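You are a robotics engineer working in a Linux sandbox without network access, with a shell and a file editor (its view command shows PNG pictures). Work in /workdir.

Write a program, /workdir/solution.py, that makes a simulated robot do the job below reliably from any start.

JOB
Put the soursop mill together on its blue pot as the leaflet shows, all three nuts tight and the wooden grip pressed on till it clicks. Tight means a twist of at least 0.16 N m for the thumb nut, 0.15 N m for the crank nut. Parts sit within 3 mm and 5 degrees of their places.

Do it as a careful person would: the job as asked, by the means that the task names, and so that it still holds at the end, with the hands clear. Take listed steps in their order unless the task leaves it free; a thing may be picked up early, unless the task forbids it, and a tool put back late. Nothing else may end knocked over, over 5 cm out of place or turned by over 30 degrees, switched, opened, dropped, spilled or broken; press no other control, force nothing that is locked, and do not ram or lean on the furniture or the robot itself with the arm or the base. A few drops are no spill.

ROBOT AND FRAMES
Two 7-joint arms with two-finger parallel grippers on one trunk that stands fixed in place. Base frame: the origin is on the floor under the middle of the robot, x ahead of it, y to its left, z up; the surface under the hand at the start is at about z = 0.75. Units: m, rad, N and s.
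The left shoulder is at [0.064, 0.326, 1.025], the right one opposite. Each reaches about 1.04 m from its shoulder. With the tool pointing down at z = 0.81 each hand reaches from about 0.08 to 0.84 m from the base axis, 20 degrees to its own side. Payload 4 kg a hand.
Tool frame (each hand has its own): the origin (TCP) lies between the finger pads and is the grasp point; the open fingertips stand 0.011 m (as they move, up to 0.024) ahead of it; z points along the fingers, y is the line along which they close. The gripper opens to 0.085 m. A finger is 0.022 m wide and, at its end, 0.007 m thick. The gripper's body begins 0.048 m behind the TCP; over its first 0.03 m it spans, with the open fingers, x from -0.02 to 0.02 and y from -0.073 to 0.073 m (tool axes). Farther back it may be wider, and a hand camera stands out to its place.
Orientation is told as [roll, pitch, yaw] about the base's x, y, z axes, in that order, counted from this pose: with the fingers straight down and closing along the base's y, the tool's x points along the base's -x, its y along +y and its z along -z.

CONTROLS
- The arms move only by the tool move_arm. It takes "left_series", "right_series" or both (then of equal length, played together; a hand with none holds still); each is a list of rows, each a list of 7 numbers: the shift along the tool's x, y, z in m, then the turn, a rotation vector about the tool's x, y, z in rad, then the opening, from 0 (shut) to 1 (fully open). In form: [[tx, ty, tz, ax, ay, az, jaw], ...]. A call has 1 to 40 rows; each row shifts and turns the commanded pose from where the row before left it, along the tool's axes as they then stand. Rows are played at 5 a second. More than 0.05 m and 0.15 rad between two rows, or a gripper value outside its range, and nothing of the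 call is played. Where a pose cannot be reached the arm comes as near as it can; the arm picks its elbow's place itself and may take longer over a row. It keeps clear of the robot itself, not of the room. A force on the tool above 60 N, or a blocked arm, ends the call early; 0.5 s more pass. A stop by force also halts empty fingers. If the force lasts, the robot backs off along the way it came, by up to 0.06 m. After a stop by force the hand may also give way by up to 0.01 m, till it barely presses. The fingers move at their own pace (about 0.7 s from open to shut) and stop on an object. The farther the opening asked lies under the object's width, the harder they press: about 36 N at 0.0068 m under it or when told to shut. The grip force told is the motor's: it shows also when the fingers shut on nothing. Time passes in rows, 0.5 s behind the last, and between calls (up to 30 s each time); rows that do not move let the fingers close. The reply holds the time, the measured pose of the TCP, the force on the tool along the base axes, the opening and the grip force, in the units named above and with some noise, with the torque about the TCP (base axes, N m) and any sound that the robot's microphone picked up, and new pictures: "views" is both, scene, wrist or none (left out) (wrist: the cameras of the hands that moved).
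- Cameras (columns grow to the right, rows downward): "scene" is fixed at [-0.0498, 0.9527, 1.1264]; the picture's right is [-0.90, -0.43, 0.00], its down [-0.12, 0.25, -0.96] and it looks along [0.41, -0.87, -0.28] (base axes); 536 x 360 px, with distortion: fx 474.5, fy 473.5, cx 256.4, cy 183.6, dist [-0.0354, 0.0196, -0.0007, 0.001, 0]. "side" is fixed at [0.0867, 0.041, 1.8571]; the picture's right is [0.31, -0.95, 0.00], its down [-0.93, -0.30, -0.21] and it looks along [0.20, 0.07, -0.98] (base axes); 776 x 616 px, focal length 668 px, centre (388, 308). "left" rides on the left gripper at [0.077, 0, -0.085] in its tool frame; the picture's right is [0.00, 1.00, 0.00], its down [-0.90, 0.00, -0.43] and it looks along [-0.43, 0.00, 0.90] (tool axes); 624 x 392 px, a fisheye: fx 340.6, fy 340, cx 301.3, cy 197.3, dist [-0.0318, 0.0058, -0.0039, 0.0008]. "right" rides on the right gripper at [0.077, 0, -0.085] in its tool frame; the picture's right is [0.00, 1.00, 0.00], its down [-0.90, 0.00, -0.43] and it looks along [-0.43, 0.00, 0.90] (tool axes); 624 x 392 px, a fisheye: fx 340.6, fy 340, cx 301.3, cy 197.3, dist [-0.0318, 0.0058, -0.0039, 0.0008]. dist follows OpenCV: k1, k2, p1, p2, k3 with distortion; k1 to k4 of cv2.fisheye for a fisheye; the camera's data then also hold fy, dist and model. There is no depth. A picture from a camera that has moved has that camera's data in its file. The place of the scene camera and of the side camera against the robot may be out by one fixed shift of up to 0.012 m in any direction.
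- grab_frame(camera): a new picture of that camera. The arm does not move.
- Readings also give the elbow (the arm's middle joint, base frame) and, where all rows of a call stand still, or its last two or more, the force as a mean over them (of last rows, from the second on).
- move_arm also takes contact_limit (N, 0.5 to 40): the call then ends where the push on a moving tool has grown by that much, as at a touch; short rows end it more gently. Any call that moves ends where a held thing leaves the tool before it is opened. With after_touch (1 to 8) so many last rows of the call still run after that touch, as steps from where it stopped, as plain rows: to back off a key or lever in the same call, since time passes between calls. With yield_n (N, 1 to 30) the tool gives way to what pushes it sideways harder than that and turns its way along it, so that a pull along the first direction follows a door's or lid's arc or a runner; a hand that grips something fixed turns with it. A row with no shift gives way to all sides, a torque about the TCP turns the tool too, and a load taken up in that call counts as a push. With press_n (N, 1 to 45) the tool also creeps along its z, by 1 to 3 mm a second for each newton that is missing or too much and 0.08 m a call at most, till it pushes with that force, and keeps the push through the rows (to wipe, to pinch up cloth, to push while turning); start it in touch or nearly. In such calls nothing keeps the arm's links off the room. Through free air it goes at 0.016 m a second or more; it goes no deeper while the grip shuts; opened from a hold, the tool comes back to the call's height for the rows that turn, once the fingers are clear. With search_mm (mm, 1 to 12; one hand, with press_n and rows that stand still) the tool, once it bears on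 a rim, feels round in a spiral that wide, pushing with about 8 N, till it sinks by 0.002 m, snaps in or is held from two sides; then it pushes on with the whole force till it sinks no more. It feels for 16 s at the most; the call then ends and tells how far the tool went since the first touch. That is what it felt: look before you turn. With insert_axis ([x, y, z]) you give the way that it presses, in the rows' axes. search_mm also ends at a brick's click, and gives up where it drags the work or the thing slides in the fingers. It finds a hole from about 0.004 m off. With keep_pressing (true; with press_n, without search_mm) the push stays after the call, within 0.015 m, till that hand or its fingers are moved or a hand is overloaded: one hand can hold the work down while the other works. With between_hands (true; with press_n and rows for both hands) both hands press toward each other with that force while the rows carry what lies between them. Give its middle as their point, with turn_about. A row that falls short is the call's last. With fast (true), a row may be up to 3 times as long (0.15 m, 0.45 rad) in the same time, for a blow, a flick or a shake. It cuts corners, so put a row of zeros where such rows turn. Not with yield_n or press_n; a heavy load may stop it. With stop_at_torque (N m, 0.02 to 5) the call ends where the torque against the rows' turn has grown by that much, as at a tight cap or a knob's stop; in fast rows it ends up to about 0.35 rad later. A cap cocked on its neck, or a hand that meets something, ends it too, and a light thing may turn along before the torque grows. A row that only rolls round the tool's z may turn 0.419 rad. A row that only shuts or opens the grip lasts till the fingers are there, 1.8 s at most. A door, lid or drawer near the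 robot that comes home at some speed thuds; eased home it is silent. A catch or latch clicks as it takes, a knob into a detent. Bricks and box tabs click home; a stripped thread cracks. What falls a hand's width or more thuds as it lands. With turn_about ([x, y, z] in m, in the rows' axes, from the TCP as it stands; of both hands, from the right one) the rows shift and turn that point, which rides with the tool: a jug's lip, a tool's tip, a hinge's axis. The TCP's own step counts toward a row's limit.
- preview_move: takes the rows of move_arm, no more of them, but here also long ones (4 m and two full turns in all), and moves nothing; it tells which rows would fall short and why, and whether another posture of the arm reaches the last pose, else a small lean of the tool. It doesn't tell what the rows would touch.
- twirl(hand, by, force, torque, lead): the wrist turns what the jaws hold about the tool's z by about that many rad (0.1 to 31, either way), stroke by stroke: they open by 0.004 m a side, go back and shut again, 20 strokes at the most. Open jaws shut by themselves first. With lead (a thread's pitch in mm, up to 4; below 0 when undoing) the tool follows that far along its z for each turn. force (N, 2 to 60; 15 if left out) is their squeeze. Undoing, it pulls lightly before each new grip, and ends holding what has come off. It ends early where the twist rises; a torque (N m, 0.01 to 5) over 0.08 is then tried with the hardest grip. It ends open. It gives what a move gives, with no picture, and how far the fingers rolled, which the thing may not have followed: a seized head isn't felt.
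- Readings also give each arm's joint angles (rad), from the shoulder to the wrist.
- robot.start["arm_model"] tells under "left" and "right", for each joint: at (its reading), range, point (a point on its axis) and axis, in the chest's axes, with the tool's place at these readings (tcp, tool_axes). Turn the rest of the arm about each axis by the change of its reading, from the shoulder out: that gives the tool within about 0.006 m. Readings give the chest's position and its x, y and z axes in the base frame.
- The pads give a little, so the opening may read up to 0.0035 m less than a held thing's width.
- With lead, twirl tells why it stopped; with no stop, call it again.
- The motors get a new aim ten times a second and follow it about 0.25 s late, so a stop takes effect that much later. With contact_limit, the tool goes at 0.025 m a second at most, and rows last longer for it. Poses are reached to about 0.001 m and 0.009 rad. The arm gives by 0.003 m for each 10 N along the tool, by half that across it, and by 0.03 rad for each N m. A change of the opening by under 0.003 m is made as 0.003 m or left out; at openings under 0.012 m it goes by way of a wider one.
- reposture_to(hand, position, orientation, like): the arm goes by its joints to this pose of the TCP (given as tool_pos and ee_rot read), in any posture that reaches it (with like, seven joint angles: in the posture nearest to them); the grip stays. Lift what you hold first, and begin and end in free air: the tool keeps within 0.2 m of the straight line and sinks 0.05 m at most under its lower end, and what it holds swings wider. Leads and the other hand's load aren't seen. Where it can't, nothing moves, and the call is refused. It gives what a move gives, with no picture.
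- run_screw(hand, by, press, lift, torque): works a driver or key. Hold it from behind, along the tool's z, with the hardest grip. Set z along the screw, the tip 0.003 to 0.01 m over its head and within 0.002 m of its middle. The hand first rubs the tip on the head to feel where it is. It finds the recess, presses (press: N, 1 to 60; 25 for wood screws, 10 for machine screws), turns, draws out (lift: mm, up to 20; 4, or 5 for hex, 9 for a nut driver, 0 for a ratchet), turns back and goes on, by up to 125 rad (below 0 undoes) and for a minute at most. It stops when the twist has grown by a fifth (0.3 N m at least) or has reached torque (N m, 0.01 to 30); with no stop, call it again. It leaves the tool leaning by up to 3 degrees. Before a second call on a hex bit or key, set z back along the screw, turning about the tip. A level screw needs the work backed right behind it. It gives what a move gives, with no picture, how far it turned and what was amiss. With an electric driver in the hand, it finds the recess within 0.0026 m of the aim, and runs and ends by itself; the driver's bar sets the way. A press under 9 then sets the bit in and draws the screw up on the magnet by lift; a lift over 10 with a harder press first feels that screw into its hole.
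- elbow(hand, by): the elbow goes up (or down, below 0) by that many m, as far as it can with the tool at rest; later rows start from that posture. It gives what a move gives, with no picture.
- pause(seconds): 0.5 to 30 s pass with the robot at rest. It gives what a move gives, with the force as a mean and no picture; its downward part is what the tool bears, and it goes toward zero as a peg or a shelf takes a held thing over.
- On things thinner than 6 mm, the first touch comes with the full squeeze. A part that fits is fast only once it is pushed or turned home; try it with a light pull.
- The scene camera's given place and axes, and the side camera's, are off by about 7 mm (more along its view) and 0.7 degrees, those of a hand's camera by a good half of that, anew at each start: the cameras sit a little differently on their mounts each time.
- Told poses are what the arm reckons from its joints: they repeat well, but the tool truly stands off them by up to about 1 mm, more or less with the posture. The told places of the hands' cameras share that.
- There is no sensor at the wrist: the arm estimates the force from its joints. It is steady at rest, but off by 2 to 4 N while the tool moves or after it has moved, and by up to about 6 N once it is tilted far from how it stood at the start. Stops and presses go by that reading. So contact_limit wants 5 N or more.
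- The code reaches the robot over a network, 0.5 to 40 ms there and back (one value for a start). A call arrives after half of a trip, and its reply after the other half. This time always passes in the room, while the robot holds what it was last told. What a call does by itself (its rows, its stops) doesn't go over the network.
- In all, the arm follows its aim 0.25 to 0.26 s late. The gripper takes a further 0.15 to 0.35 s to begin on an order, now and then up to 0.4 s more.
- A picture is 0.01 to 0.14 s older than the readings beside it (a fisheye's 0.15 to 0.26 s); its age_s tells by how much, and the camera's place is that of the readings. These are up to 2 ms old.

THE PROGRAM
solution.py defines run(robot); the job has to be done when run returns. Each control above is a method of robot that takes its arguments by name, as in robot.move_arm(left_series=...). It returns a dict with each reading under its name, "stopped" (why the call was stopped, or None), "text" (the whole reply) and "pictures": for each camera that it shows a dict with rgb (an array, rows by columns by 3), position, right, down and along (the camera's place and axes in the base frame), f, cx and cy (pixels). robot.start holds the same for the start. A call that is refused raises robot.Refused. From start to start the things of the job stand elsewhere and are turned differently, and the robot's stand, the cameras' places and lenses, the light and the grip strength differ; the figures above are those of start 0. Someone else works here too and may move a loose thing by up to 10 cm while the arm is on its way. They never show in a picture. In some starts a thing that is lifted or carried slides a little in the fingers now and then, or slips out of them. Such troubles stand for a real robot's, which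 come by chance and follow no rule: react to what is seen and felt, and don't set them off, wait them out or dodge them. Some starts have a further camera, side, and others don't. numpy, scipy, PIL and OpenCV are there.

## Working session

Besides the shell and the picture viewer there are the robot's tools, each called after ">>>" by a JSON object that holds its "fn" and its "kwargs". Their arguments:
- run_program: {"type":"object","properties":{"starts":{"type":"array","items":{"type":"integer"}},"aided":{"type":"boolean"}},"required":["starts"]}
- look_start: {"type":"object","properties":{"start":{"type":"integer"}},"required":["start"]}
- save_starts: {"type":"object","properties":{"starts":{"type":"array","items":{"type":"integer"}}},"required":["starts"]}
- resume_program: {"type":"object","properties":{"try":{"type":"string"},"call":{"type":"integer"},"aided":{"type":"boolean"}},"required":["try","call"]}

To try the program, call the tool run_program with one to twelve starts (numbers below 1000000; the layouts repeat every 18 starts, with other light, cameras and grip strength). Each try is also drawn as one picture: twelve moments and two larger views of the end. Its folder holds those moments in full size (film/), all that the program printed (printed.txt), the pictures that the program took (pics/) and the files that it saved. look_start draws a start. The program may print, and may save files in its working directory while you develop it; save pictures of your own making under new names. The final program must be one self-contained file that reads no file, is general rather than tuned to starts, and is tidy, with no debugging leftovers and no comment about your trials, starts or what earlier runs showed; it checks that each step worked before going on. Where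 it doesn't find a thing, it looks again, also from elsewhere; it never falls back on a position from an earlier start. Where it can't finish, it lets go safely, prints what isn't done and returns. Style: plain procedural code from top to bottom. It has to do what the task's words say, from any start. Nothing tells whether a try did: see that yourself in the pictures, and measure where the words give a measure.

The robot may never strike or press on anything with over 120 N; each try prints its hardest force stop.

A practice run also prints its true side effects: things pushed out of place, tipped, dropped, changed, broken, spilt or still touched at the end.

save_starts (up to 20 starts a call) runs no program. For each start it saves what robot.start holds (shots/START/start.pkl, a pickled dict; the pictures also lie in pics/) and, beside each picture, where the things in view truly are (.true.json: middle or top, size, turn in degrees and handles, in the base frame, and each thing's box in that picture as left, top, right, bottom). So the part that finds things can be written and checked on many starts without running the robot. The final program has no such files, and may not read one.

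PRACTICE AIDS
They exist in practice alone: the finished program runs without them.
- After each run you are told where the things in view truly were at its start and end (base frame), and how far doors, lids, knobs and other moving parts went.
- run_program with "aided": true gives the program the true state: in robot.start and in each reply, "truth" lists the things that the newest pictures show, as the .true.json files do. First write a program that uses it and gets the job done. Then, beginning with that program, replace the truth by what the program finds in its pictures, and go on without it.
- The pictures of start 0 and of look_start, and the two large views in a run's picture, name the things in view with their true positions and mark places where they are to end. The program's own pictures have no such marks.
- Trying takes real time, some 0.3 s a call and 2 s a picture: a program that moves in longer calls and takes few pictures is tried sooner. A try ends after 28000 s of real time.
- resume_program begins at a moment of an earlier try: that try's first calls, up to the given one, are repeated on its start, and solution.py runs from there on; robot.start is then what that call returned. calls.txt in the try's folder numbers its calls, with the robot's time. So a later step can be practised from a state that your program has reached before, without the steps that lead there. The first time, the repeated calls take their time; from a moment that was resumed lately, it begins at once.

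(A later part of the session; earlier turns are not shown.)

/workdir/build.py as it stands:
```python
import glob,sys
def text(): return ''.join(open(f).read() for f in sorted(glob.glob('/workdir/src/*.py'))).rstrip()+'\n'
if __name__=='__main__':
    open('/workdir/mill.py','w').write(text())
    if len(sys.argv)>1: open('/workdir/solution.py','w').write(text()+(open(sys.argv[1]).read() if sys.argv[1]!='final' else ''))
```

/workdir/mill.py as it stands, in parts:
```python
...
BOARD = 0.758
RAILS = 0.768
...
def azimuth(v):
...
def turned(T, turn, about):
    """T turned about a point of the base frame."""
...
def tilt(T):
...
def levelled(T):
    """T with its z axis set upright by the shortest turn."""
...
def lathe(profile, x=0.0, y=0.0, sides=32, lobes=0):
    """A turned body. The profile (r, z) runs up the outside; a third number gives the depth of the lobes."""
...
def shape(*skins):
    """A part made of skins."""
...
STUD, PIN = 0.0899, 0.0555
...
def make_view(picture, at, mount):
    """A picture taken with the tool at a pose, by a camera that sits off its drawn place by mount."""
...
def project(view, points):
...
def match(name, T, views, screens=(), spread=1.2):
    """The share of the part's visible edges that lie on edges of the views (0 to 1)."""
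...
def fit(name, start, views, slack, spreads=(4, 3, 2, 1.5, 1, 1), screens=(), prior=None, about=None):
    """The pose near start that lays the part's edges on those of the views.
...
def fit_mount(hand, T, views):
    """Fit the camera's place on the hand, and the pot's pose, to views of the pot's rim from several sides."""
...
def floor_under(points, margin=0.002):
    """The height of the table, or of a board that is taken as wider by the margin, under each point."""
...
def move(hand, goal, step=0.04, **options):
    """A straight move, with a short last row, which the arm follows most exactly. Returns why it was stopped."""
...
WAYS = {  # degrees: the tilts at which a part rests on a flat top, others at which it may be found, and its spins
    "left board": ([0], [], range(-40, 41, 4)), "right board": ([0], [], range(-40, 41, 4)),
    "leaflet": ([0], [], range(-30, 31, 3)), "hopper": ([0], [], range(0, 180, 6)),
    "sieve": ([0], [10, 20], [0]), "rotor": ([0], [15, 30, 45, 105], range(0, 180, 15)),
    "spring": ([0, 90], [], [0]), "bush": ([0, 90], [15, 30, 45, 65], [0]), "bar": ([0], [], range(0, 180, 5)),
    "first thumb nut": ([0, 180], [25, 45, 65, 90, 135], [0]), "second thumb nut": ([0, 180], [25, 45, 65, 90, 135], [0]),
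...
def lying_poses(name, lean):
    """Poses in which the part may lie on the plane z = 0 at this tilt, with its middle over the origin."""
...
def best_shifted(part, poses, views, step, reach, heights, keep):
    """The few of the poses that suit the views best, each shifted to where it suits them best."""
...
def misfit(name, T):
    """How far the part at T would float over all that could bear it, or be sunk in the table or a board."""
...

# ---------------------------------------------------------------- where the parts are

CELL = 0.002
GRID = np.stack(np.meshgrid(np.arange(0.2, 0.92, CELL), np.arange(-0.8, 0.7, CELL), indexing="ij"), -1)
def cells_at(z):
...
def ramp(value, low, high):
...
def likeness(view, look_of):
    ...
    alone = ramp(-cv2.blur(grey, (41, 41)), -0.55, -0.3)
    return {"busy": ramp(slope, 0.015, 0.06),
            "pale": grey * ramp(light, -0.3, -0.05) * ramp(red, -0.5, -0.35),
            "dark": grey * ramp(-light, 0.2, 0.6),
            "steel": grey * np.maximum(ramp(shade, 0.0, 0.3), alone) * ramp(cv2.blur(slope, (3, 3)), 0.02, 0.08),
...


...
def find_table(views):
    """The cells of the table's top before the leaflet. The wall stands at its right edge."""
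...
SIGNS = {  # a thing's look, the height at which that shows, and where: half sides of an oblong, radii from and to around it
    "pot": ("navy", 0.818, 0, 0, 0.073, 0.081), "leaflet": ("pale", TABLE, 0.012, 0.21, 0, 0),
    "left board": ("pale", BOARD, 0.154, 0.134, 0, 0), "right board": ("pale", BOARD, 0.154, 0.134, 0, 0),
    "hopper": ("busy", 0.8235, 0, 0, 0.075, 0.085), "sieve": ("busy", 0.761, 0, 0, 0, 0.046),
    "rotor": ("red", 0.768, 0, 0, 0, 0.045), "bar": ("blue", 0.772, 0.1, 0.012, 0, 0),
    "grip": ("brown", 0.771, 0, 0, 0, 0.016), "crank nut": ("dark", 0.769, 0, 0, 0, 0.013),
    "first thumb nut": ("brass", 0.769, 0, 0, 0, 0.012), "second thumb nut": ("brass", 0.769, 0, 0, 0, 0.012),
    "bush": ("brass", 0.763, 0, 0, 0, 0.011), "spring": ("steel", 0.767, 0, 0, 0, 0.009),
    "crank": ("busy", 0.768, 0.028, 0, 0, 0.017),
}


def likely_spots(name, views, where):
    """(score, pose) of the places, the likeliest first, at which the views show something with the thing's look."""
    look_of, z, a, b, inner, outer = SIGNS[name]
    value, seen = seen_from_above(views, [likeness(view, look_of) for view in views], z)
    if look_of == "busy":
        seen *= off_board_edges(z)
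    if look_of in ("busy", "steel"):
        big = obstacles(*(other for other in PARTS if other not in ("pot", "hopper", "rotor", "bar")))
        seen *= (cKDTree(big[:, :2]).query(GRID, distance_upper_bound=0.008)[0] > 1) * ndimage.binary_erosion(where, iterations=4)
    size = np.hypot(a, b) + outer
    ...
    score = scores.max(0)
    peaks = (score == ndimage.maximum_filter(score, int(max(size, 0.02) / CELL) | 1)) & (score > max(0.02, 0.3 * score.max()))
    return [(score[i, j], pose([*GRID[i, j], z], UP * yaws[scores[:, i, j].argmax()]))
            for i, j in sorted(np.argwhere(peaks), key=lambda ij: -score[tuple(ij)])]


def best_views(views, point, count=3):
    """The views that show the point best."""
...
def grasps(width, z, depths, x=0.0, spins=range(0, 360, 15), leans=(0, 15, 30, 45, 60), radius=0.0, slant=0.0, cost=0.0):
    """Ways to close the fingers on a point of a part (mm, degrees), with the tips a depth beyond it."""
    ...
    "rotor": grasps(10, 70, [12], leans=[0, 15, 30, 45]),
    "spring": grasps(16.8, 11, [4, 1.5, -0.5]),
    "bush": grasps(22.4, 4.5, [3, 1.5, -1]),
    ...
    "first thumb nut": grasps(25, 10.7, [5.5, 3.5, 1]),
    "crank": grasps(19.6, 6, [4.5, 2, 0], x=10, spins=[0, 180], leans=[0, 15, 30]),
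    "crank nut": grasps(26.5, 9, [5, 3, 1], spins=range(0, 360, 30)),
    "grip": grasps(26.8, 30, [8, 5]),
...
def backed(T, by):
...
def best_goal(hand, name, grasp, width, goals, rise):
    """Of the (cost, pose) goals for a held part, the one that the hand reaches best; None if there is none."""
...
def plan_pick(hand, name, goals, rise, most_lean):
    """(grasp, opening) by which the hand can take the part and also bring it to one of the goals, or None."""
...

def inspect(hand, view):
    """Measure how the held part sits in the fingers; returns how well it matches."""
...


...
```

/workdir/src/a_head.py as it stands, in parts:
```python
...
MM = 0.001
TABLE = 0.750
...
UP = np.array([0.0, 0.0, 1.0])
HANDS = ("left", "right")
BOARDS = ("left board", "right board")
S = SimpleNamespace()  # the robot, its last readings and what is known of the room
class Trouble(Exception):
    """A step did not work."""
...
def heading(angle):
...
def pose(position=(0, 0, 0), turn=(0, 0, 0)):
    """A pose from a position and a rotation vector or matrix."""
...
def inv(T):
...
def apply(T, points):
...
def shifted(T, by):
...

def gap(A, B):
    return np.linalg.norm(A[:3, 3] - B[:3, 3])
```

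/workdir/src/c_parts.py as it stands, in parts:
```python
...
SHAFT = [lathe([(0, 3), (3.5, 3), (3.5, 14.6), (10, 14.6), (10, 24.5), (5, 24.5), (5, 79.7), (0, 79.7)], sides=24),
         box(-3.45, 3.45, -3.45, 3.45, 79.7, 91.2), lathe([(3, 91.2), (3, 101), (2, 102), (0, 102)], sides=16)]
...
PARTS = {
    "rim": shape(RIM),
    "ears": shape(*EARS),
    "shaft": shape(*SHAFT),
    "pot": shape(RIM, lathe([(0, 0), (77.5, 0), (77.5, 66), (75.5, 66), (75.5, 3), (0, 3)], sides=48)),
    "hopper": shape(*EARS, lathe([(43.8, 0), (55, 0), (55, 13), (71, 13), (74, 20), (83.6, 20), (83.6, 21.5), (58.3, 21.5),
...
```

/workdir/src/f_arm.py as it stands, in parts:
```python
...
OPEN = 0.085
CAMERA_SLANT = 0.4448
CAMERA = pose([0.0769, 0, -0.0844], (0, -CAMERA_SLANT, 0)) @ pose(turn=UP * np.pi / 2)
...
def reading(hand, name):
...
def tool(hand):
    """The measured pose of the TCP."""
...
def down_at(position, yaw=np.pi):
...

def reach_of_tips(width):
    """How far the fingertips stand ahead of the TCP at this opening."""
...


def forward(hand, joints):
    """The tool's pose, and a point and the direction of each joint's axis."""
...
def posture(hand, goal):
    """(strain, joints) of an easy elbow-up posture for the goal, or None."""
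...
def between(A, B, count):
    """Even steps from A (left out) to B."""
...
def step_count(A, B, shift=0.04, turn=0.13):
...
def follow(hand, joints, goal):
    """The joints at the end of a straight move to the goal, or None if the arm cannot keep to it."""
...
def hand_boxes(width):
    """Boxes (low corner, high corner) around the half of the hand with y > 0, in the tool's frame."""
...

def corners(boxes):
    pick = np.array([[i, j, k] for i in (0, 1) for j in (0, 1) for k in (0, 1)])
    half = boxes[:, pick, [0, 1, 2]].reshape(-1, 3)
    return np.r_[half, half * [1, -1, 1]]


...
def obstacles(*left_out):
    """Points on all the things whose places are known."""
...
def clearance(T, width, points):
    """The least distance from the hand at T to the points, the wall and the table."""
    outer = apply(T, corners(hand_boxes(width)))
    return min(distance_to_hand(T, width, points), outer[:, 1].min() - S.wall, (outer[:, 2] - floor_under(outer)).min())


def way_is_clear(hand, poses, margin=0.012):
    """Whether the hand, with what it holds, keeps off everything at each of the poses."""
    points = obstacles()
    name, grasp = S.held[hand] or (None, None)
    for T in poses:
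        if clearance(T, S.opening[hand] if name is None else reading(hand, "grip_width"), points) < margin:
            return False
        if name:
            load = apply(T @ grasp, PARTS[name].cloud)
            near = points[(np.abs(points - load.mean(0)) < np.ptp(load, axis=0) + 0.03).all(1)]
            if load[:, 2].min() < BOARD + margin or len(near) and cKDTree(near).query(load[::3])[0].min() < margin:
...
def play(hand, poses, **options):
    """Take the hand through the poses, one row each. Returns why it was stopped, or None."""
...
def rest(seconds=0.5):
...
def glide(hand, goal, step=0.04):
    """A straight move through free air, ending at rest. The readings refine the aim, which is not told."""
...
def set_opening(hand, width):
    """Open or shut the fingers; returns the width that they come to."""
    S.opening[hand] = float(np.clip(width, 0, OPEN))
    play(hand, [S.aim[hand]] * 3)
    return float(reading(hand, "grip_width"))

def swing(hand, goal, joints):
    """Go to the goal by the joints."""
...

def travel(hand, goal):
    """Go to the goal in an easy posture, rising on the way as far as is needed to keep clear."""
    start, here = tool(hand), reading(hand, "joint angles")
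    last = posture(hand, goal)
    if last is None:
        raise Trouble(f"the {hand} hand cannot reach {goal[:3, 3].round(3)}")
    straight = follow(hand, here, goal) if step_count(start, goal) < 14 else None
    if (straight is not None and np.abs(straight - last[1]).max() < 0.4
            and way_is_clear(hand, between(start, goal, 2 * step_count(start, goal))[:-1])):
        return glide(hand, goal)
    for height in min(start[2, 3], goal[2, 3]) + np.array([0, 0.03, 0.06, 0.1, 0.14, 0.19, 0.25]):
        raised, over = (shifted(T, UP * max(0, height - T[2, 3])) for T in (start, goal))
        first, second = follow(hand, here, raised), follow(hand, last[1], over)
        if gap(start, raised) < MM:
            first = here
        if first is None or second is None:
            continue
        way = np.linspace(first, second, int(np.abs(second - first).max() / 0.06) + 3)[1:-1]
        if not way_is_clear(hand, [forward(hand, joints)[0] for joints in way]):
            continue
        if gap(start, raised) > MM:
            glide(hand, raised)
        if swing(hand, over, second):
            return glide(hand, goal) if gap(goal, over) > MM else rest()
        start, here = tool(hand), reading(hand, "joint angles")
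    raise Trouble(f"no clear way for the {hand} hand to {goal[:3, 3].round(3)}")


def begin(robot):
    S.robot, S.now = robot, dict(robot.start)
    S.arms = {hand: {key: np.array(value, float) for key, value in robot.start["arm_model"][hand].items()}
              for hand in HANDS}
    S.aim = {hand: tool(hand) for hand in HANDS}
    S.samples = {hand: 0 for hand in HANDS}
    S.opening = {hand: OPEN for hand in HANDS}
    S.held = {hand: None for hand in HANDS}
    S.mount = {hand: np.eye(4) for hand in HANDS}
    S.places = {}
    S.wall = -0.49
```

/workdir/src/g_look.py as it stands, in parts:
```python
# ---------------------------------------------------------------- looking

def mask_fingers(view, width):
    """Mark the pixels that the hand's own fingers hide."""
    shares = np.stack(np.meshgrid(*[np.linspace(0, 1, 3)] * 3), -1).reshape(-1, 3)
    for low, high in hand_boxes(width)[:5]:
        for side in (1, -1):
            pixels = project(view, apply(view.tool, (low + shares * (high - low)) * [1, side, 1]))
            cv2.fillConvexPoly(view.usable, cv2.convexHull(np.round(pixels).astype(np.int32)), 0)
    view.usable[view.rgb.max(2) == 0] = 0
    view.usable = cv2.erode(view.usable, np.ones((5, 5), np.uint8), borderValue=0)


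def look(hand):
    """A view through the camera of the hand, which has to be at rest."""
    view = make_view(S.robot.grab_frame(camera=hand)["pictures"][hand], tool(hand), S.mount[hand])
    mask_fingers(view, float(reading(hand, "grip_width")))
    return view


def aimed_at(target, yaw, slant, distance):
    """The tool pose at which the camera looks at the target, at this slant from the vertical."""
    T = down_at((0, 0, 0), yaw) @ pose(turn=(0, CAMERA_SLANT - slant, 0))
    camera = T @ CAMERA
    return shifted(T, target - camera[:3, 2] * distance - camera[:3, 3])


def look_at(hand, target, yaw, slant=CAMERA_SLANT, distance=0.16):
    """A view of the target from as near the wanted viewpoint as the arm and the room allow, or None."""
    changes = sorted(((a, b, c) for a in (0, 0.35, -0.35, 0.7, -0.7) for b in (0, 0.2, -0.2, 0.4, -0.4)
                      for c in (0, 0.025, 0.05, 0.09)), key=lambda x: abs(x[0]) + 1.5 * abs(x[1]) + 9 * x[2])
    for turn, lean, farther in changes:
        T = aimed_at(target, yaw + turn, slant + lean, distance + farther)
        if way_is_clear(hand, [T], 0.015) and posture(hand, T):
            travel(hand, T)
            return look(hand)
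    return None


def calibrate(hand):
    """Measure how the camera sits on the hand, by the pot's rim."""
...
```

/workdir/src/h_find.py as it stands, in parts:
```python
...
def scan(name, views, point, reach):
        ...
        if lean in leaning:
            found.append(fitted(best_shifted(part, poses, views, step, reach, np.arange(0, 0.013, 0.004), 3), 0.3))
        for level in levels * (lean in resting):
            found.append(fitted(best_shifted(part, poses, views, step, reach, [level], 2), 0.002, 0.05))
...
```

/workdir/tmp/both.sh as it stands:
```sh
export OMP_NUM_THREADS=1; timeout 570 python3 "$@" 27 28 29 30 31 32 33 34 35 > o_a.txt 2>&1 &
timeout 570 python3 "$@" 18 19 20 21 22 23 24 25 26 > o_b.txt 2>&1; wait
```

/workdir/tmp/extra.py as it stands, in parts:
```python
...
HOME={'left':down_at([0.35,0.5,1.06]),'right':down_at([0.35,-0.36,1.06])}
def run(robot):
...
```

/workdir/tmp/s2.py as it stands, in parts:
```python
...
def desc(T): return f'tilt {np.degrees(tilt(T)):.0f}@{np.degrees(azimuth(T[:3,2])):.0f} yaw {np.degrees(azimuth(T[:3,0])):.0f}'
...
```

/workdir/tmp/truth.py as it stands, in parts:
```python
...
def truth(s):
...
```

```bash
cd /workdir && cp -r src src_old && python3 - <<'E'
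import re
def sub(p,a,b,cnt=1):
    s=open(p).read(); assert a in s,(p,a); open(p,'w').write(s.replace(a,b) if cnt==0 else s.replace(a,b,cnt))
# ---- head
sub('src/a_head.py','''def gap(A, B):''','''def spun(T, angle):
    """T turned about its own z axis."""
    return T @ pose(turn=UP * angle)


def gap(A, B):''')
# ---- parts
sub('src/c_parts.py','''    "shaft": shape(*SHAFT),
''','''    "stud": shape(lathe([(2.9, 0), (2.9, 10.5), (2.4, 11), (0, 11)], sides=24)),
    "shaft": shape(*SHAFT),
''')
# ---- arm
sub('src/f_arm.py','''def reach_of_tips(width):''','''HOME = {"left": down_at([0.35, 0.5, 1.06]), "right": down_at([0.35, -0.36, 1.06])}


def other(hand):
    return HANDS[hand == "left"]


def width_of(hand):
    return float(reading(hand, "grip_width"))


def reach_of_tips(width):''')
sub('src/f_arm.py','''def corners(boxes):
    pick = np.array([[i, j, k] for i in (0, 1) for j in (0, 1) for k in (0, 1)])
    half = boxes[:, pick, [0, 1, 2]].reshape(-1, 3)
    return np.r_[half, half * [1, -1, 1]]
''','''def hand_points(width, count=2):
    """A lattice of points in each of the hand's boxes, on both of its sides."""
    shares = np.indices([count] * 3).reshape(3, -1).T / (count - 1)
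    low, high = hand_boxes(width).transpose(1, 0, 2)[:, :, None]
    half = low + shares * (high - low)
    return np.stack([half, half * [1, -1, 1]], 1)
''')
sub('src/f_arm.py','outer = apply(T, corners(hand_boxes(width)))','outer = apply(T, hand_points(width).reshape(-1, 3))')
sub('src/f_arm.py','''    points = obstacles()
    name, grasp = S.held[hand] or (None, None)
    for T in poses:
        if clearance(T, S.opening[hand] if name is None else reading(hand, "grip_width"), points) < margin:
            return False
        if name:
            load = apply(T @ grasp, PARTS[name].cloud)
''','''    points = np.r_[obstacles(), apply(tool(other(hand)), hand_points(width_of(other(hand)), 5).reshape(-1, 3))]
    for T in poses:
        if clearance(T, width_of(hand), points) < margin:
            return False
        if S.held[hand]:
            name, grasp = S.held[hand]
            load = apply(T @ grasp, PARTS[name].cloud)
''')
sub('src/f_arm.py','''    play(hand, [S.aim[hand]] * 3)
    return float(reading(hand, "grip_width"))''','''    play(hand, [S.aim[hand]] * 3)
    return width_of(hand)''')
s=open('src/f_arm.py').read(); i=s.index('def travel(')
s=s[:i]+'''def travel(hand, goal):
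    """Go to the goal in an easy posture, rising on the way as far as is needed; False if there is no clear way."""
    start, here = tool(hand), reading(hand, "joint angles")
    last = posture(hand, goal)
    if last is None:
        return False
    straight = follow(hand, here, goal) if step_count(start, goal) < 15 else None
    if (straight is not None and np.abs(straight - last[1]).max() < 0.4
            and way_is_clear(hand, between(start, goal, 2 * step_count(start, goal))[:-1])):
        glide(hand, goal)
        return True
    for height in min(start[2, 3], goal[2, 3]) + np.array([0, 0.03, 0.06, 0.1, 0.14, 0.19, 0.25]):
        raised, over = (shifted(T, UP * max(0, height - T[2, 3])) for T in (start, goal))
        first, second = follow(hand, here, raised), follow(hand, last[1], over)
        if gap(start, raised) < MM:
            first = here
        if first is None or second is None:
            continue
        way = np.linspace(first, second, int(np.abs(second - first).max() / 0.06) + 3)[1:-1]
        if not way_is_clear(hand, [forward(hand, joints)[0] for joints in way] + between(goal, over, 4)):
            continue
        if gap(start, raised) > MM:
            glide(hand, raised)
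        if swing(hand, over, second):
            glide(hand, goal) if gap(goal, over) > MM else rest()
            return True
        start, here = tool(hand), reading(hand, "joint angles")
    return False


def go(hand, goal):
    """Travel to the goal, by way of the hand's resting place if need be."""
    if not (travel(hand, goal) or travel(hand, HOME[hand]) and travel(hand, goal)):
        raise Trouble(f"no clear way for the {hand} hand to {goal[:3, 3].round(3)}")


def park(hand):
    if gap(tool(hand), HOME[hand]) > 0.02:
        go(hand, HOME[hand])


def begin(robot):
    S.robot, S.now = robot, dict(robot.start)
    S.arms = {hand: {key: np.array(value, float) for key, value in robot.start["arm_model"][hand].items()}
              for hand in HANDS}
    S.aim = {hand: tool(hand) for hand in HANDS}
    S.samples = {hand: 0 for hand in HANDS}
    S.opening = {hand: OPEN for hand in HANDS}
    S.held = {hand: None for hand in HANDS}
    S.mount = {hand: np.eye(4) for hand in HANDS}
    S.places, S.mounted, S.wall = {}, [], -0.49


'''
open('src/f_arm.py','w').write(s)

open('src/g_look.py','w').write('''# ---------------------------------------------------------------- looking

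def mask_fingers(view, width):
    """Mark the pixels that the hand's own fingers hide."""
    for points in hand_points(width, 3)[:5].reshape(10, -1, 3):
        pixels = np.round(project(view, apply(view.tool, points))).astype(np.int32)
        cv2.fillConvexPoly(view.usable, cv2.convexHull(pixels), 0)
    view.usable[view.rgb.max(2) == 0] = 0
    view.usable = cv2.erode(view.usable, np.ones((5, 5), np.uint8), borderValue=0)


def without(view, things):
    """The view without the pixels that show these (name, pose)s."""
    covered = np.zeros_like(view.usable)
    for name, T in things:
        part = PARTS[name]
        front = ((apply(inv(T), view.pose[:3, 3]) - part.triangles[:, 0]) * part.normals).sum(1) > 0
        for triangle in np.round(project(view, apply(T, part.triangles[front]))).astype(np.int32):
            cv2.fillConvexPoly(covered, triangle, 1)
    return SimpleNamespace(**{**vars(view), "usable": view.usable * (1 - cv2.dilate(covered, np.ones((5, 5))))})


def painted_out(views, *kept):
    """The views without the known things, save those named."""
    return [without(view, [thing for thing in S.places.items() if thing[0] not in kept + BOARDS]) for view in views]


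def look(hand):
    """A view through the camera of the hand, which has to be at rest."""
    view = make_view(S.robot.grab_frame(camera=hand)["pictures"][hand], tool(hand), S.mount[hand])
    mask_fingers(view, width_of(hand))
    return view


def aimed_at(target, yaw, slant, distance):
    """The tool pose at which the camera looks at the target, at this slant from the vertical."""
    T = down_at((0, 0, 0), yaw) @ pose(turn=(0, CAMERA_SLANT - slant, 0))
    camera = T @ CAMERA
    return shifted(T, target - camera[:3, 2] * distance - camera[:3, 3])


def look_at(hand, target, viewpoints, distance):
    """Views of the target from as near each (yaw, slant) as the arm and the room allow."""
    changes = sorted(((a, b, c) for a in (0, 0.35, -0.35, 0.7, -0.7) for b in (0, 0.2, -0.2, 0.4, -0.4)
                      for c in (0, 0.025, 0.05, 0.09)), key=lambda x: abs(x[0]) + 1.5 * abs(x[1]) + 9 * x[2])
    views = []
    for yaw, slant in viewpoints:
        for turn, lean, farther in changes:
            T = aimed_at(target, yaw + turn, slant + lean, distance + farther)
            if way_is_clear(hand, [T], 0.015) and travel(hand, T):
                views.append(look(hand))
                break
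    return views


def circle(hand, target, distance):
    """Views from three sides with the hand upright over the target, so that the camera's errors cancel."""
    park(other(hand))
    if not S.held[hand] and S.opening[hand] < 0.07:
        set_opening(hand, OPEN)
    yaws = np.pi + np.array([-1.5, 0, 1.5]) * np.sign(tool(hand)[1, 0] or 1) * -1
    return look_at(hand, target, [(yaw, CAMERA_SLANT) for yaw in yaws], distance)


def survey(hand, again=0):
    """Views of the hand's half of the table from above; each time again, from other places."""
    park(other(hand))
    side, views = 1 if hand == "left" else -1, []
    for x, y in ((0.36, 0.36), (0.58, 0.36), (0.58, 0.18), (0.56, 0.0), (0.36, 0.12)):
        target = [x, 0.05 + side * y, TABLE] + heading(2.4 * again) * [0.02, 0.06, 0] * (again > 0)
        if travel(hand, aimed_at(target, np.pi, 0.15, 0.39)):
            views.append(look(hand))
    return views


def calibrate(hand, overviews):
    """Measure how the camera sits on the hand, by the pot's rim; returns whether the views agree."""
    park(other(hand))
    tour = np.radians([(90, 5), (90, 40), (180, 30), (270, 40), (270, 5)])
    views = look_at(hand, apply(S.places["pot"], UP * 0.068), tour, 0.2)
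    S.places["pot"], S.mount[hand] = fit_mount(hand, S.places["pot"], views)
    for view in overviews:
        view.pose = view.tool @ CAMERA @ S.mount[hand]
    agreeing = [view for view in overviews if match("rim", S.places["pot"], [view], spread=3) > 0.3]
    S.places["pot"], S.mount[hand] = fit_mount(hand, S.places["pot"], views + agreeing)
    for view in overviews:
        view.pose = view.tool @ CAMERA @ S.mount[hand]
    return len(views) >= 3 and min(match("rim", S.places["pot"], [view]) for view in views) > 0.35


''')
E
python3 - <<'E'
import sys; sys.path.insert(0,'/workdir/tmp')
from truth import truth
seen=set()
for t in truth(13)+truth(6):
    if t['name'] not in seen and t['tilt']<1: seen.add(t['name']); print(t['name'],t['size'])
E
sed -n 1,100p src/h_find.py | grep -n "def " 
```

```text
enamel catch pot [0.159, 0.159, 0.07]
mill hopper [0.206, 0.168, 0.083]
sieve disc [0.102, 0.102, 0.02]
red paddle rotor [0.093, 0.089, 0.103]
coil spring [0.018, 0.017, 0.022]
brass bush [0.023, 0.022, 0.009]
bridge bar [0.206, 0.024, 0.006]
crank arm [0.078, 0.021, 0.03]
thumb nut [0.026, 0.025, 0.016]
crank nut [0.03, 0.029, 0.018]
soursop mill parts board [0.27, 0.31, 0.029]
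soursop mill leaflet [0.42, 0.193, 0.265]
14:def lying_poses(name, lean):
26:def edge_field(view, blur):
35:def best_shifted(part, poses, views, step, reach, heights, keep):
56:def misfit(name, T):
65:def merit(name, T, views):
71:def scan(name, views, point, reach):
78:    def fitted(poses, tipping, bonus=0.0):
97:def painted_out(views, *kept):
```

```bash
cd /workdir && python3 - <<'E'
s=open('src/h_find.py').read()
head=s[:s.index('def misfit(')]
head=head.replace('''    "left board": ([0], [], range(-40, 41, 4)), "right board": ([0], [], range(-40, 41, 4)),
    "leaflet": ([0], [], range(-30, 31, 3)), "hopper": ([0], [], range(0, 180, 6)),
''','''    "left board": ([0], [], range(-32, 33, 4)), "right board": ([0], [], range(-32, 33, 4)),
    "leaflet": ([0], [], range(-24, 25, 2)), "hopper": ([0], [], range(0, 180, 6)),
''')
mid='''def misfit(name, T):
    """How far the part at T would float over all that could bear it, or be sunk in the table or a board."""
    points = apply(T, PARTS[name].cloud)
    height = (points[:, 2] - floor_under(points, -0.003)).min()
    if height < 0.003:
        return -height
    return min(height, cKDTree(points).query(obstacles(name), distance_upper_bound=0.02)[0].min())


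def merit(name, T, views):
    """How well the pose suits every one of the views, and what the part lies on."""
    scores = [match(name, T, [view]) for view in views]
    return (match(name, T, views) + np.mean(np.sqrt(scores)) ** 2) / 2 - 15 * max(0, misfit(name, T) - 0.003)


def scan(name, views, point, reach, levels=(TABLE, BOARD, RAILS)):
    """(merit, pose) of the part's likeliest pose with its middle near the point, at or a little over a level."""
    part, (resting, leaning, _) = PARTS[name], WAYS[name]
    step = float(np.clip(part.radius / 12, 0.0015, 0.008))
    spread = max(1.5, 1.2 * step * max(view.focal[0] / np.linalg.norm(point - view.pose[:3, 3]) for view in views))

    def fitted(poses, tipping, bonus=0.0):
        slack = [0.01, 0.01, 0.0003 + tipping / 30, tipping, tipping, 0.3]
        poses = [fit(name, T, views, slack, np.geomspace(spread, 1, 7)) for T in poses]
        return max(((merit(name, T, views) + bonus, T) for T in poses), key=lambda x: x[0])

    found = []
    for lean in resting + leaning:
        poses = [shifted(T, [point[0], point[1], 0]) for T in lying_poses(name, np.radians(lean))]
        if lean in leaning:
            heights = np.arange(min(levels), max(levels) - 0.004, 0.004)
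            found.append(fitted(best_shifted(part, poses, views, step, reach, heights, 3), 0.3))
        for level in levels * (lean in resting):
            found.append(fitted(best_shifted(part, poses, views, step, reach, [level], 2), 0.002, 0.05))
    best = max(found, key=lambda x: x[0])
    if leaning:
        middle, tips = apply(best[1], part.middle), np.radians(np.arange(-18, 19, 6))
        poses = [turned(best[1], best[1][:3, :3] @ [a, b, 0], middle) for a in tips for b in tips]
        found.append(fitted(best_shifted(part, poses, views, step / 2, 2.5 * step, step * np.arange(-2.5, 2.6, 0.5), 4), 0.3))
    return max(found, key=lambda x: x[0])


def recognise(name, views, point, reach):
    """As scan, but of less merit where the other kind of brass part suits the views better."""
    score, T = scan(name, views, point, reach)
    rival = {"bush": "first thumb nut", "first thumb nut": "bush", "second thumb nut": "bush"}.get(name)
    if rival and score > 0.3:
        score -= 2 * max(0, scan(rival, views, apply(T, PARTS[name].middle), 0.005)[0] - score)
    if len(WAYS[name][2]) == 1:
        T = spun(T, azimuth(T[2, :2]))
    return score, T


'''
tail=s[s.index('# ---------------------------------------------------------------- where the parts are'):]
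tail=tail.replace('''    return {"busy": ramp(slope, 0.015, 0.06),
''','''    return {"busy": ramp(slope, 0.015, 0.06),
            "metal": ramp(slope, 0.015, 0.06) * cv2.dilate(grey, np.ones((3, 3))),
''')
tail=tail.replace('"hopper": ("busy"','"hopper": ("metal"').replace('"sieve": ("busy"','"sieve": ("metal"').replace('"crank": ("busy"','"crank": ("metal"')
tail=tail.replace('''    if look_of == "busy":
        seen *=''','''    if look_of == "metal":
        seen *=''').replace('look_of in ("busy", "steel")','look_of in ("metal", "steel")')
tail=tail.replace('''        big = obstacles(*(other for other in PARTS if other not in ("pot", "hopper", "rotor", "bar")))
''','''        big = obstacles(name, *(set(PARTS) - {"pot", "hopper", "rotor", "bar"}))
''')
tail=tail.replace('''def likely_spots(name, views, where):
    """(score, pose) of the places, the likeliest first, at which the views show something with the thing's look."""''','''def likely_spots(name, views, where):
    """Poses on the table, the likeliest first, at which the views show something with the thing's look."""''')
tail=tail.replace('''(score > max(0.02, 0.3 * score.max()))
    return [(score[i, j], pose([*GRID[i, j], z], UP * yaws[scores[:, i, j].argmax()]))
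''','''(score > max(0.02, 0.5 * score.max()))
    return [pose([*GRID[i, j], TABLE], UP * yaws[scores[:, i, j].argmax()])
''')
tail+='''def middle_of(name):
    return apply(S.places[name], PARTS[name].middle)


def take_stock(views):
    """Find each loose part that is not known, or no longer where it was."""
    held = [thing[0] for thing in S.held.values() if thing]
    loose = [name for name in SIGNS if name in SEATS and name not in S.mounted + held]
    for name in loose:
        if name in S.places and match(name, S.places[name], best_views(views, middle_of(name)), spread=2) < 0.3:
            del S.places[name]
    for name in (name for name in loose if name not in S.places):
        rest_of, best = painted_out(views), (0.3, None)
        for spot in likely_spots(name, rest_of, S.table)[:5]:
            point = apply(spot, UP * (SIGNS[name][1] - TABLE))
            near = best_views(rest_of, point)
            if near and best[0] < 0.5 and all(np.linalg.norm(point[:2] - p[:2]) > 0.02 for n, p in S.wrong if n == name):
                best = max(best, recognise(name, near, point, 0.008 + 0.4 * min(PARTS[name].radius, 0.05)), key=lambda x: x[0])
        if best[1] is not None:
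            S.places[name] = best[1]


def find_fittings(views):
    """Find the boards, the leaflet and the table's edges; returns whether they were seen."""
    x, y = (GRID - S.places["pot"][:2, 3]).transpose(2, 0, 1)
    for name, where in zip((*BOARDS, "leaflet"), (y > 0.15, y < -0.15, (x > 0.09) & (np.abs(y) < 0.25))):
        spots = likely_spots(name, views, where & (x < 0.1 + 0.3 * (name == "leaflet")))
        if not spots:
            return False
        S.places[name] = spots[0] @ pose([0.085, 0, 0]) if name == "leaflet" else fit(
            name, spots[0], views, [0.01, 0.01, 1e-4, 1e-4, 1e-4, 0.1], (6, 5, 4, 3, 2, 1.5, 1))
    S.places["stands"] = S.places["right board"]
    S.table = find_table(painted_out(views))
    return all(match(name, S.places[name], best_views(views, middle_of(name))) > 0.2 for name in BOARDS)


def look_round():
    """Find the pot, set the cameras right by it, and find everything else."""
    for again in range(3):
        overviews = {hand: survey(hand, again) for hand in HANDS}
        views = overviews["left"] + overviews["right"]
        spots = likely_spots("pot", views, (np.abs(GRID - [0.53, 0.03]) < [0.25, 0.35]).all(2))
        if spots:
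            S.places["pot"] = spots[0]
            if all(calibrate(hand, overviews[hand]) for hand in HANDS[::-1]) and find_fittings(views):
                return take_stock(views)
    raise Trouble("the pot and the boards were not made out")


def locate(hand, name):
    """Measure from close by how a loose part and its neighbours lie; search the table if it is not there."""
    for again in range(4):
        if name in S.places:
            point, distance = middle_of(name), 0.14 + 0.9 * PARTS[name].radius
            views = circle(hand, point, distance)
            if len(views) < 2:
                views += circle(other(hand), point, distance)
            score, T = recognise(name, painted_out(views, name), point, 0.012) if views else (0, None)
            if score > 0.33:
                S.places[name] = T
                for near in neighbours(name, 0.05):
                    if match(near, S.places[near], painted_out(views, near)) < 0.4:
                        score, T = recognise(near, painted_out(views, near), middle_of(near), 0.008)
                        S.places[near] = T if score > 0.4 else S.places[near]
                return
            del S.places[name]
            S.wrong.append((name, point))
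        take_stock(survey(other(hand), again) + survey(hand, again))
    S.wrong.clear()
    raise Trouble(f"the {name} was not found")


def neighbours(name, within):
    """The loose parts that lie within this distance of a part, the nearest first."""
    own = cKDTree(apply(S.places[name], PARTS[name].cloud))
    distance = {near: own.query(apply(T, PARTS[near].cloud))[0].min() for near, T in S.places.items()
                if near in SEATS and near not in S.mounted and near != name}
    return [near for near in sorted(distance, key=distance.get) if distance[near] < within]


'''
open('src/h_find.py','w').write(head+mid+tail)
s=open('src/f_arm.py').read()
s=s.replace("S.places, S.mounted, S.wall = {}, [], -0.49","S.places, S.mounted, S.wrong, S.wall = {}, [], [], -0.49")
open('src/f_arm.py','w').write(s)

s=open('src/c_parts.py').read()
s+='''SEATS = {  # in the leaflet's order: the hand that mounts a part, what it sits on, and where on that (mm)
    "hopper": ("left", "pot", (0, 0, 50)),
    "sieve": ("left", "hopper", (0, 0, 3.5)),
    "rotor": ("right", "sieve", (0, 0, 6)),
    "spring": ("right", "rotor", (0, 0, 24.5)),
    "bush": ("right", "rotor", (0, 0, 46)),
    "bar": ("right", "hopper", (0, 0, 65.3)),
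    "first thumb nut": ("left", "hopper", (STUD / MM, 0, 71.4)),
    "second thumb nut": ("left", "hopper", (-STUD / MM, 0, 71.4)),
    "crank": ("right", "rotor", (0, 0, 79.7)),
    "crank nut": ("right", "crank", (0, 0, 12)),
    "grip": ("right", "crank", (PIN / MM, 0, 12)),
}


'''
open('src/c_parts.py','w').write(s)

s=open('src/i_grasp.py').read()
s=s.replace('grasps(16.8, 11','grasps(17.8, 11').replace('''grasps(19.6, 6, [4.5, 2, 0], x=10, spins=[0, 180], leans=[0, 15, 30]),''','''grasps(20.8, 6, [4.5, 2, 0], x=10, spins=[0, 180], leans=[0, 15, 30])
    + grasps(8, 23, [2, 0.5], x=PIN / MM, spins=[90, 270], leans=[45, 60], cost=1),''').replace('grasps(26.5, 9, [5, 3, 1], spins=range(0, 360, 30))','grasps(28.6, 9, [5, 3, 1])')
i=s.index('def inspect(')
s=s[:i]+'''def free_places(hand, name):
    """(cost, pose)s at which the part can be stood upright with room around it, within easy reach of the hand."""
    part, points = PARTS[name], obstacles(name)
    inner = ndimage.distance_transform_edt(S.table)[::8, ::8] * CELL > part.radius + 0.03
    cells = cells_at(TABLE)[::8, ::8][inner]
    room = cKDTree(points[points[:, 2] < 0.95, :2]).query(cells[:, :2])[0] - part.radius
    cells[:, 2] = floor_under(cells, part.radius + 0.008)
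    costs = (2 * np.linalg.norm(cells - middle_of(name), axis=1) - 10 * np.minimum(room, 0.07)
             + 3 * np.linalg.norm(cells[:, :2] - [0.48, 0.75 * HOME[hand][1, 3]], axis=1))
    costs[(room < 0.02) | (cells[:, 2] != floor_under(cells, -part.radius - 0.008))] = np.inf
    places = []
    while len(places) < 60 and np.isfinite(costs).any():
        best = costs.argmin()
        places += [(costs[best], pose(cells[best], UP * spin) @ pose(-part.middle * [1, 1, 0])) for spin in np.arange(12) * np.pi / 6]
        costs[np.linalg.norm(cells - cells[best], axis=1) < 0.07] = np.inf
    return places


def holding(hand):
    """Make sure that the part is still between the fingers."""
    if width_of(hand) < S.pinch[hand] - 0.002 - 0.1 * S.pinch[hand] or width_of(hand) < 0.001:
        raise Trouble(f"the {S.held[hand][0]} slipped out of the fingers")


def inspect(hand, views):
    """Measure how the held part sits in the fingers, and go by that if it has slid."""
    holding(hand)
    name, grasp = S.held[hand]
    own = [SimpleNamespace(**{**vars(view), "pose": inv(view.tool) @ view.pose}) for view in views]
    seen = fit(name, grasp, own, [0.003, 0.0003, 0.003, 0.01, 0.1, 0.01], (8, 6, 4, 3, 2, 1.5, 1, 1), about=inv(grasp)[:3, 3])
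    slide = np.linalg.norm(apply(seen, PARTS[name].cloud) - apply(grasp, PARTS[name].cloud), axis=1).max()
    if slide > 0.002 and match(name, seen, own) > match(name, grasp, own) + 0.08:
        S.held[hand] = (name, seen)


def take(hand, name, grasp, opening):
    """Close the fingers on the part and lift it."""
    park(other(hand))
    set_opening(hand, opening)
    T = S.places[name]
    goal = T @ grasp.pose
    back = next((by for by in (0.04, 0.055, 0.07) if way_is_clear(hand, [backed(goal, by)])), 0.085)
    go(hand, backed(goal, back))
    views = painted_out([look(hand)], name)
    seen = fit(name, T, views, [0.004, 0.004, 0.0002, 0.003, 0.003, 0.01], (6, 4, 3, 2, 1.5, 1))
    if gap(seen, T) > 0.003 or match(name, seen, views) < 0.2:
        raise Trouble(f"the {name} is no longer where it was")
    glide(hand, backed(goal, 0.022))
    if move(hand, goal, 0.004, contact_limit=8) and gap(tool(hand), goal) > 0.0015:
        raise Trouble(f"the fingers met something at the {name}")
    S.pinch[hand] = set_opening(hand, 0)
    if abs(S.pinch[hand] - grasp.width) > min(3 * MM, 0.7 * grasp.width):
        raise Trouble(f"the fingers missed the {name}")
    held = inv(tool(hand)) @ S.places.pop(name)
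    S.held[hand] = (name, shifted(held, [0, inv(grasp.pose)[1, 3] - held[1, 3], 0]))
    below = obstacles()
    below = below[np.linalg.norm(below[:, :2] - T[:2, 3], axis=1) < PARTS[name].radius]
    move(hand, shifted(goal, UP * 0.01), 0.005)
    glide(hand, shifted(goal, UP * max(0.05, below[:, 2].max(initial=0) - T[2, 3] + 0.02)), 0.02)
    inspect(hand, [look(hand)])


def lower(hand, goal, step=0.0015, limit=6):
    """Bring the held part down until it bears; returns how far above the goal that is."""
    grasp = S.held[hand][1]
    move(hand, shifted(goal, -UP * 0.002) @ inv(grasp), step, contact_limit=limit)
    holding(hand)
    return (tool(hand) @ grasp)[2, 3] - goal[2, 3]


def let_go(hand, back=0.05):
    name, grasp = S.held[hand]
    S.places[name], S.held[hand] = tool(hand) @ grasp, None
    set_opening(hand, max(width_of(hand), S.pinch[hand]) + 0.01)
    move(hand, backed(S.aim[hand], 0.01), 0.005)
    glide(hand, backed(S.aim[hand], back - 0.01), 0.02)


def set_down(hand, places):
    """Stand the held part upright at one of the free places."""
    name, grasp = S.held[hand]
    goal = best_goal(hand, name, grasp, width_of(hand), places, 0.05)
    if goal is None:
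        raise Trouble(f"no place to set the {name} down")
    go(hand, shifted(goal, UP * 0.05) @ inv(grasp))
    glide(hand, shifted(goal, UP * 0.012) @ inv(grasp), 0.02)
    if lower(hand, shifted(goal, -UP * 0.003), 0.002) > 0.009:
        glide(hand, shifted(goal, UP * 0.05) @ inv(grasp), 0.02)
        return set_down(hand, [place for place in places if gap(place[1], goal) > 0.04])
    let_go(hand)
    S.places[name] = goal


def rearrange(hand, name):
    """Stand the part where the hand can take it well, or else move a neighbour that is in the way."""
    for thing in [name] + neighbours(name, 0.04):
        places = free_places(hand, thing)
        for carrier in (hand, other(hand)):
            plan = plan_pick(carrier, thing, places, 0.05, np.pi / 2)
            if plan:
                take(carrier, thing, *plan)
                return set_down(carrier, places)
    raise Trouble(f"there is no way to take the {name}")


def fetch(hand, name, goals, rise):
    """Take the part so that the hand is upright when the part is. A tipped one is stood up first."""
    for _ in range(4):
        locate(hand, name)
        upright = tilt(S.places[name]) < np.radians({"sieve": 25, "rotor": 50, "crank": 12}.get(name, 8))
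        if upright and name not in ("sieve", "rotor", "crank"):
            S.places[name] = levelled(S.places[name])
        plan = upright and plan_pick(hand, name, goals, rise, 0)
        if plan:
            return take(hand, name, *plan)
        rearrange(hand, name)
    raise Trouble(f"the {name} could not be taken upright")


'''
open('src/i_grasp.py','w').write(s)
s=open('src/f_arm.py').read()
s=s.replace('''    S.mount = {hand''','''    S.pinch = {hand: 0.0 for hand in HANDS}
    S.mount = {hand''')
open('src/f_arm.py','w').write(s)
E
python3 build.py && cd tmp && cat > p1.py <<'E'
from c3 import *
import mill
for s in map(int,sys.argv[1:]):
    P,C,full,where=pickle.load(open(f'prep{s}.pkl','rb')); d=load(s); V=d.survey['left']+d.survey['right']
    for v,p in zip(V,P): v.pose=p
    vars(S).update(d.state); S.places={'pot':full['pot']}; S.mounted=[]; S.wrong=[]; t0=time.time()
    ok=find_fittings(V); take_stock(V); o=f'{s} {ok} {time.time()-t0:.0f}s '
    for n in SEATS:
        if n not in S.places: o+=f'|{n} NONE'; continue
        e,k=min((np.linalg.norm(middle_of(n)-C[k]['centre']),k) for k in C if k and k[-9:]==n[-9:]); dt=np.degrees(tilt(S.places[n]))-C[k]['tilt']
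        if e>0.005 or abs(dt)>12: o+=f'|{n} {e*1000:.0f}mm {dt:.0f}deg'
    print(o,flush=True); pickle.dump((S.places,S.table,S.wall),open(f'stock{s}.pkl','wb'))
E
sh both.sh p1.py; cat o_b.txt o_a.txt
```

```text
18 True 113s |hopper NONE|spring 250mm 90deg|bar NONE|crank 7mm 90deg
19 True 106s |hopper NONE|sieve 31mm 0deg|spring 234mm 90deg|bush 10mm 24deg|bar 16mm 0deg|second thumb nut 2mm 101deg|crank 16mm -57deg|crank nut 2mm -56deg
20 True 99s |hopper NONE|sieve 33mm 0deg|rotor NONE|bar 24mm 0deg|crank 160mm 97deg|grip NONE
21 True 73s |sieve 30mm 15deg|bar 10mm 0deg|crank 751mm 90deg
22 True 104s |sieve 23mm 10deg|spring 162mm 90deg|bar NONE|crank NONE
27 True 103s |hopper 8mm 0deg|sieve 35mm 0deg|bush 8mm 50deg|bar 24mm 0deg|second thumb nut 3mm 136deg
28 True 86s |sieve 36mm 15deg|spring 14mm -0deg|bar 10mm 0deg|second thumb nut 495mm 60deg|crank NONE
29 True 77s |sieve 32mm 14deg|spring 8mm 0deg|bar 11mm 0deg|crank 518mm -20deg|grip 2mm 26deg
30 True 115s |bush 50mm 63deg|bar 28mm 0deg|crank 10mm 90deg
31 True 98s |hopper NONE|sieve 36mm 0deg|bar 10mm 0deg|second thumb nut 2mm 180deg|crank 498mm 160deg
```

```bash
cd /workdir && python3 - <<'E'
p='src/h_find.py'; s=open(p).read()
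s=s.replace("[point[0], point[1], 0]) for T in lying_poses","[point[0], point[1], levels[0]]) for T in lying_poses")
s=s.replace('''            heights = np.arange(min(levels), max(levels) - 0.004, 0.004)
            found.append(fitted(best_shifted(part, poses, views, step, reach, heights, 3), 0.3))
''','''            found.append(fitted(best_shifted(part, poses, views, step, reach, np.arange(0, 0.013, 0.004), 3), 0.3))
''')
s=s.replace("reach, [level], 2)","reach, [level - levels[0]], 2)")
open(p,'w').write(s)
E
python3 build.py && cd tmp && sh both.sh p1.py; cat o_b.txt o_a.txt
```

```text
18 True 63s 
19 True 76s |bush 6mm 20deg|second thumb nut NONE
20 True 72s 
21 True 60s |crank nut 3mm -42deg
22 True 77s |spring 162mm 90deg
23 True 88s |crank 577mm 60deg|crank nut 3mm -42deg
24 True 66s |spring 12mm 0deg
25 True 60s 
27 True 74s |bush 8mm 50deg
28 True 85s |spring 14mm -0deg|second thumb nut 164mm 119deg
29 True 102s |second thumb nut 4mm -45deg
30 True 66s 
31 True 85s 
32 True 77s 
```

```bash
cd /workdir && python3 - <<'E'
p='src/h_find.py'; s=open(p).read()
i=s.index('        rest_of, best = painted_out(views), (0.3, None)'); j=s.index('def find_fittings')
s=s[:i]+'''        unexplained, best = painted_out(views), 0.0
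        for likely, spot in likely_spots(name, unexplained, S.table)[:5]:
            point = apply(spot, UP * (SIGNS[name][1] - TABLE))
            near = best_views(unexplained, point)
            if near and best < 0.5 * likely + 0.55 and not any(n == name and np.hypot(*(point - p)[:2]) < 0.02 for n, p in S.wrong):
                score, T = recognise(name, near, point, 0.008 + 0.4 * min(PARTS[name].radius, 0.05))
                if score > 0.25 and score + 0.5 * likely > best:
                    best, S.places[name] = score + 0.5 * likely, T


'''+s[j:]
s=s.replace('''    """Poses on the table, the likeliest first, at which''','''    """(likelihood, pose on the table)s, the likeliest first, at which''')
s=s.replace("return [pose([*GRID[i, j], TABLE], UP * yaws[scores[:, i, j].argmax()])","return [(score[i, j] / score.max(), pose([*GRID[i, j], TABLE], UP * yaws[scores[:, i, j].argmax()]))")
s=s.replace('''S.places[name] = spots[0] @ pose([0.085, 0, 0]) if name == "leaflet" else fit(
            name, spots[0], views,''','''S.places[name] = spots[0][1] @ pose([0.085, 0, 0]) if name == "leaflet" else fit(
            name, spots[0][1], views,''')
s=s.replace('S.places["pot"] = spots[0]\n','S.places["pot"] = spots[0][1]\n')
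s=s.replace('''    if rival and score > 0.3:
''','''    if rival and score > 0.3 and rival not in S.mounted and (name == "bush" or rival not in S.places):
''')
s=s.replace('''    "first thumb nut": ("brass", 0.769, 0, 0, 0, 0.012), "second thumb nut": ("brass", 0.769, 0, 0, 0, 0.012),
    "bush": ("brass", 0.763, 0, 0, 0, 0.011), "spring": ("steel", 0.767, 0, 0, 0, 0.009),
    "crank": ("metal", 0.768, 0.028, 0, 0, 0.017),
''','''    "bush": ("brass", 0.763, 0, 0, 0, 0.011), "first thumb nut": ("brass", 0.769, 0, 0, 0, 0.012),
    "second thumb nut": ("brass", 0.769, 0, 0, 0, 0.012), "spring": ("steel", 0.767, 0, 0, 0, 0.009),
    "crank": ("metal", 0.768, 0.028, 0, 0, 0.017),
''')
open(p,'w').write(s)
E
python3 build.py && cd tmp && cat > p2.py <<'E'
from c3 import *
import mill,cProfile,pstats
_r=mill.recognise
def rr(n,v,p,r):
    t=time.time(); m,T=_r(n,v,p,r); print('  ',n,(p*1000).round(),f'{m:.2f}',desc(T),f'{time.time()-t:.1f}s'); return m,T
mill.recognise=rr
for s in map(int,sys.argv[1:]):
    P,C,full,where=pickle.load(open(f'prep{s}.pkl','rb')); d=load(s); V=d.survey['left']+d.survey['right']
    for v,p in zip(V,P): v.pose=p
    vars(S).update(d.state); S.places={'pot':full['pot']}; S.mounted=[]; S.wrong=[]; t0=time.time()
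    print({n:(np.array(t['centre'])*1000).round().tolist()+[t['tilt']] for n,t in C.items() if n and('nut' in n or n in('bush','crank','spring'))})
    cProfile.run('find_fittings(V); take_stock(V)','prof'); pstats.Stats('prof').sort_stats('tottime').print_stats(12)
E
OMP_NUM_THREADS=1 python3 p2.py 23 | cut -c1-400
```

```text
{'spring': [594.0, -162.0, 769.0, 0], 'bush': [552.0, -205.0, 763.0, 0], 'crank': [427.0, -104.0, 776.0, 30], 'first thumb nut': [425.0, 573.0, 766.0, 0], 'second thumb nut': [556.0, 346.0, 766.0, 0], 'crank nut': [538.0, -19.0, 762.0, 42]}
   hopper [564. 522. 824.] 0.62 tilt 0@-24 yaw 80 1.7s
   sieve [360. 402. 761.] 0.64 tilt 0@105 yaw -75 2.5s
   rotor [ 608. -306.  768.] 0.51 tilt 29@-97 yaw 159 8.3s
   bar [ 358. -168.  772.] 0.61 tilt 0@-3 yaw 92 1.3s
   grip [ 548. -100.  771.] 0.77 tilt 85@26 yaw -154 2.5s
   crank nut [538. -18. 769.] 0.65 tilt 0@-142 yaw 1 3.6s
   bush [556. 348. 763.] 0.26 tilt 15@-111 yaw 69 6.4s
   bush [ 552. -204.  763.] 0.67 tilt 0@121 yaw -59 5.4s
   first thumb nut [556. 346. 769.] 0.70 tilt 0@-159 yaw 21 2.8s
   second thumb nut [426. 570. 769.] 0.45 tilt 0@-75 yaw 105 2.7s
   spring [ 594. -162.  767.] 0.57 tilt 0@-48 yaw 132 1.1s
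   crank [ 430. -100.  768.] 0.40 tilt 37@-100 yaw -9 7.2s
Mon Dec 28 10:42:44 2026    prof

         12606204 function calls (12605890 primitive calls) in 67.754 seconds

   Ordered by: internal time
   List reduced from 336 to 12 due to restriction <12>

   ncalls  tottime  percall  cumtime  percall filename:lineno(function)
   239929   13.167    0.000   13.167    0.000 {method 'reduce' of 'numpy.ufunc' objects}
      476    7.214    0.015    7.214    0.015 {filter2D}
    57034    4.387    0.000    5.740    0.000 /workdir/mill.py:275(project)
      125    3.950    0.032   30.008    0.240 /workdir/mill.py:830(best_shifted)
    49908    3.883    0.000    3.883    0.000 {remap}
      375    2.387    0.006   11.460    0.031 /workdir/mill.py:821(edge_field)
    18440    2.303    0.000    6.391    0.000 /workdir/mill.py:166(hidden)
     7652    1.826    0.000    4.960    0.001 /workdir/mill.py:309(nearest_edges)
    18440    1.781    0.000   15.431    0.001 /workdir/mill.py:179(contour)
      150    1.272    0.008    5.781    0.039 /workdir/mill.py:923(likeness)
```

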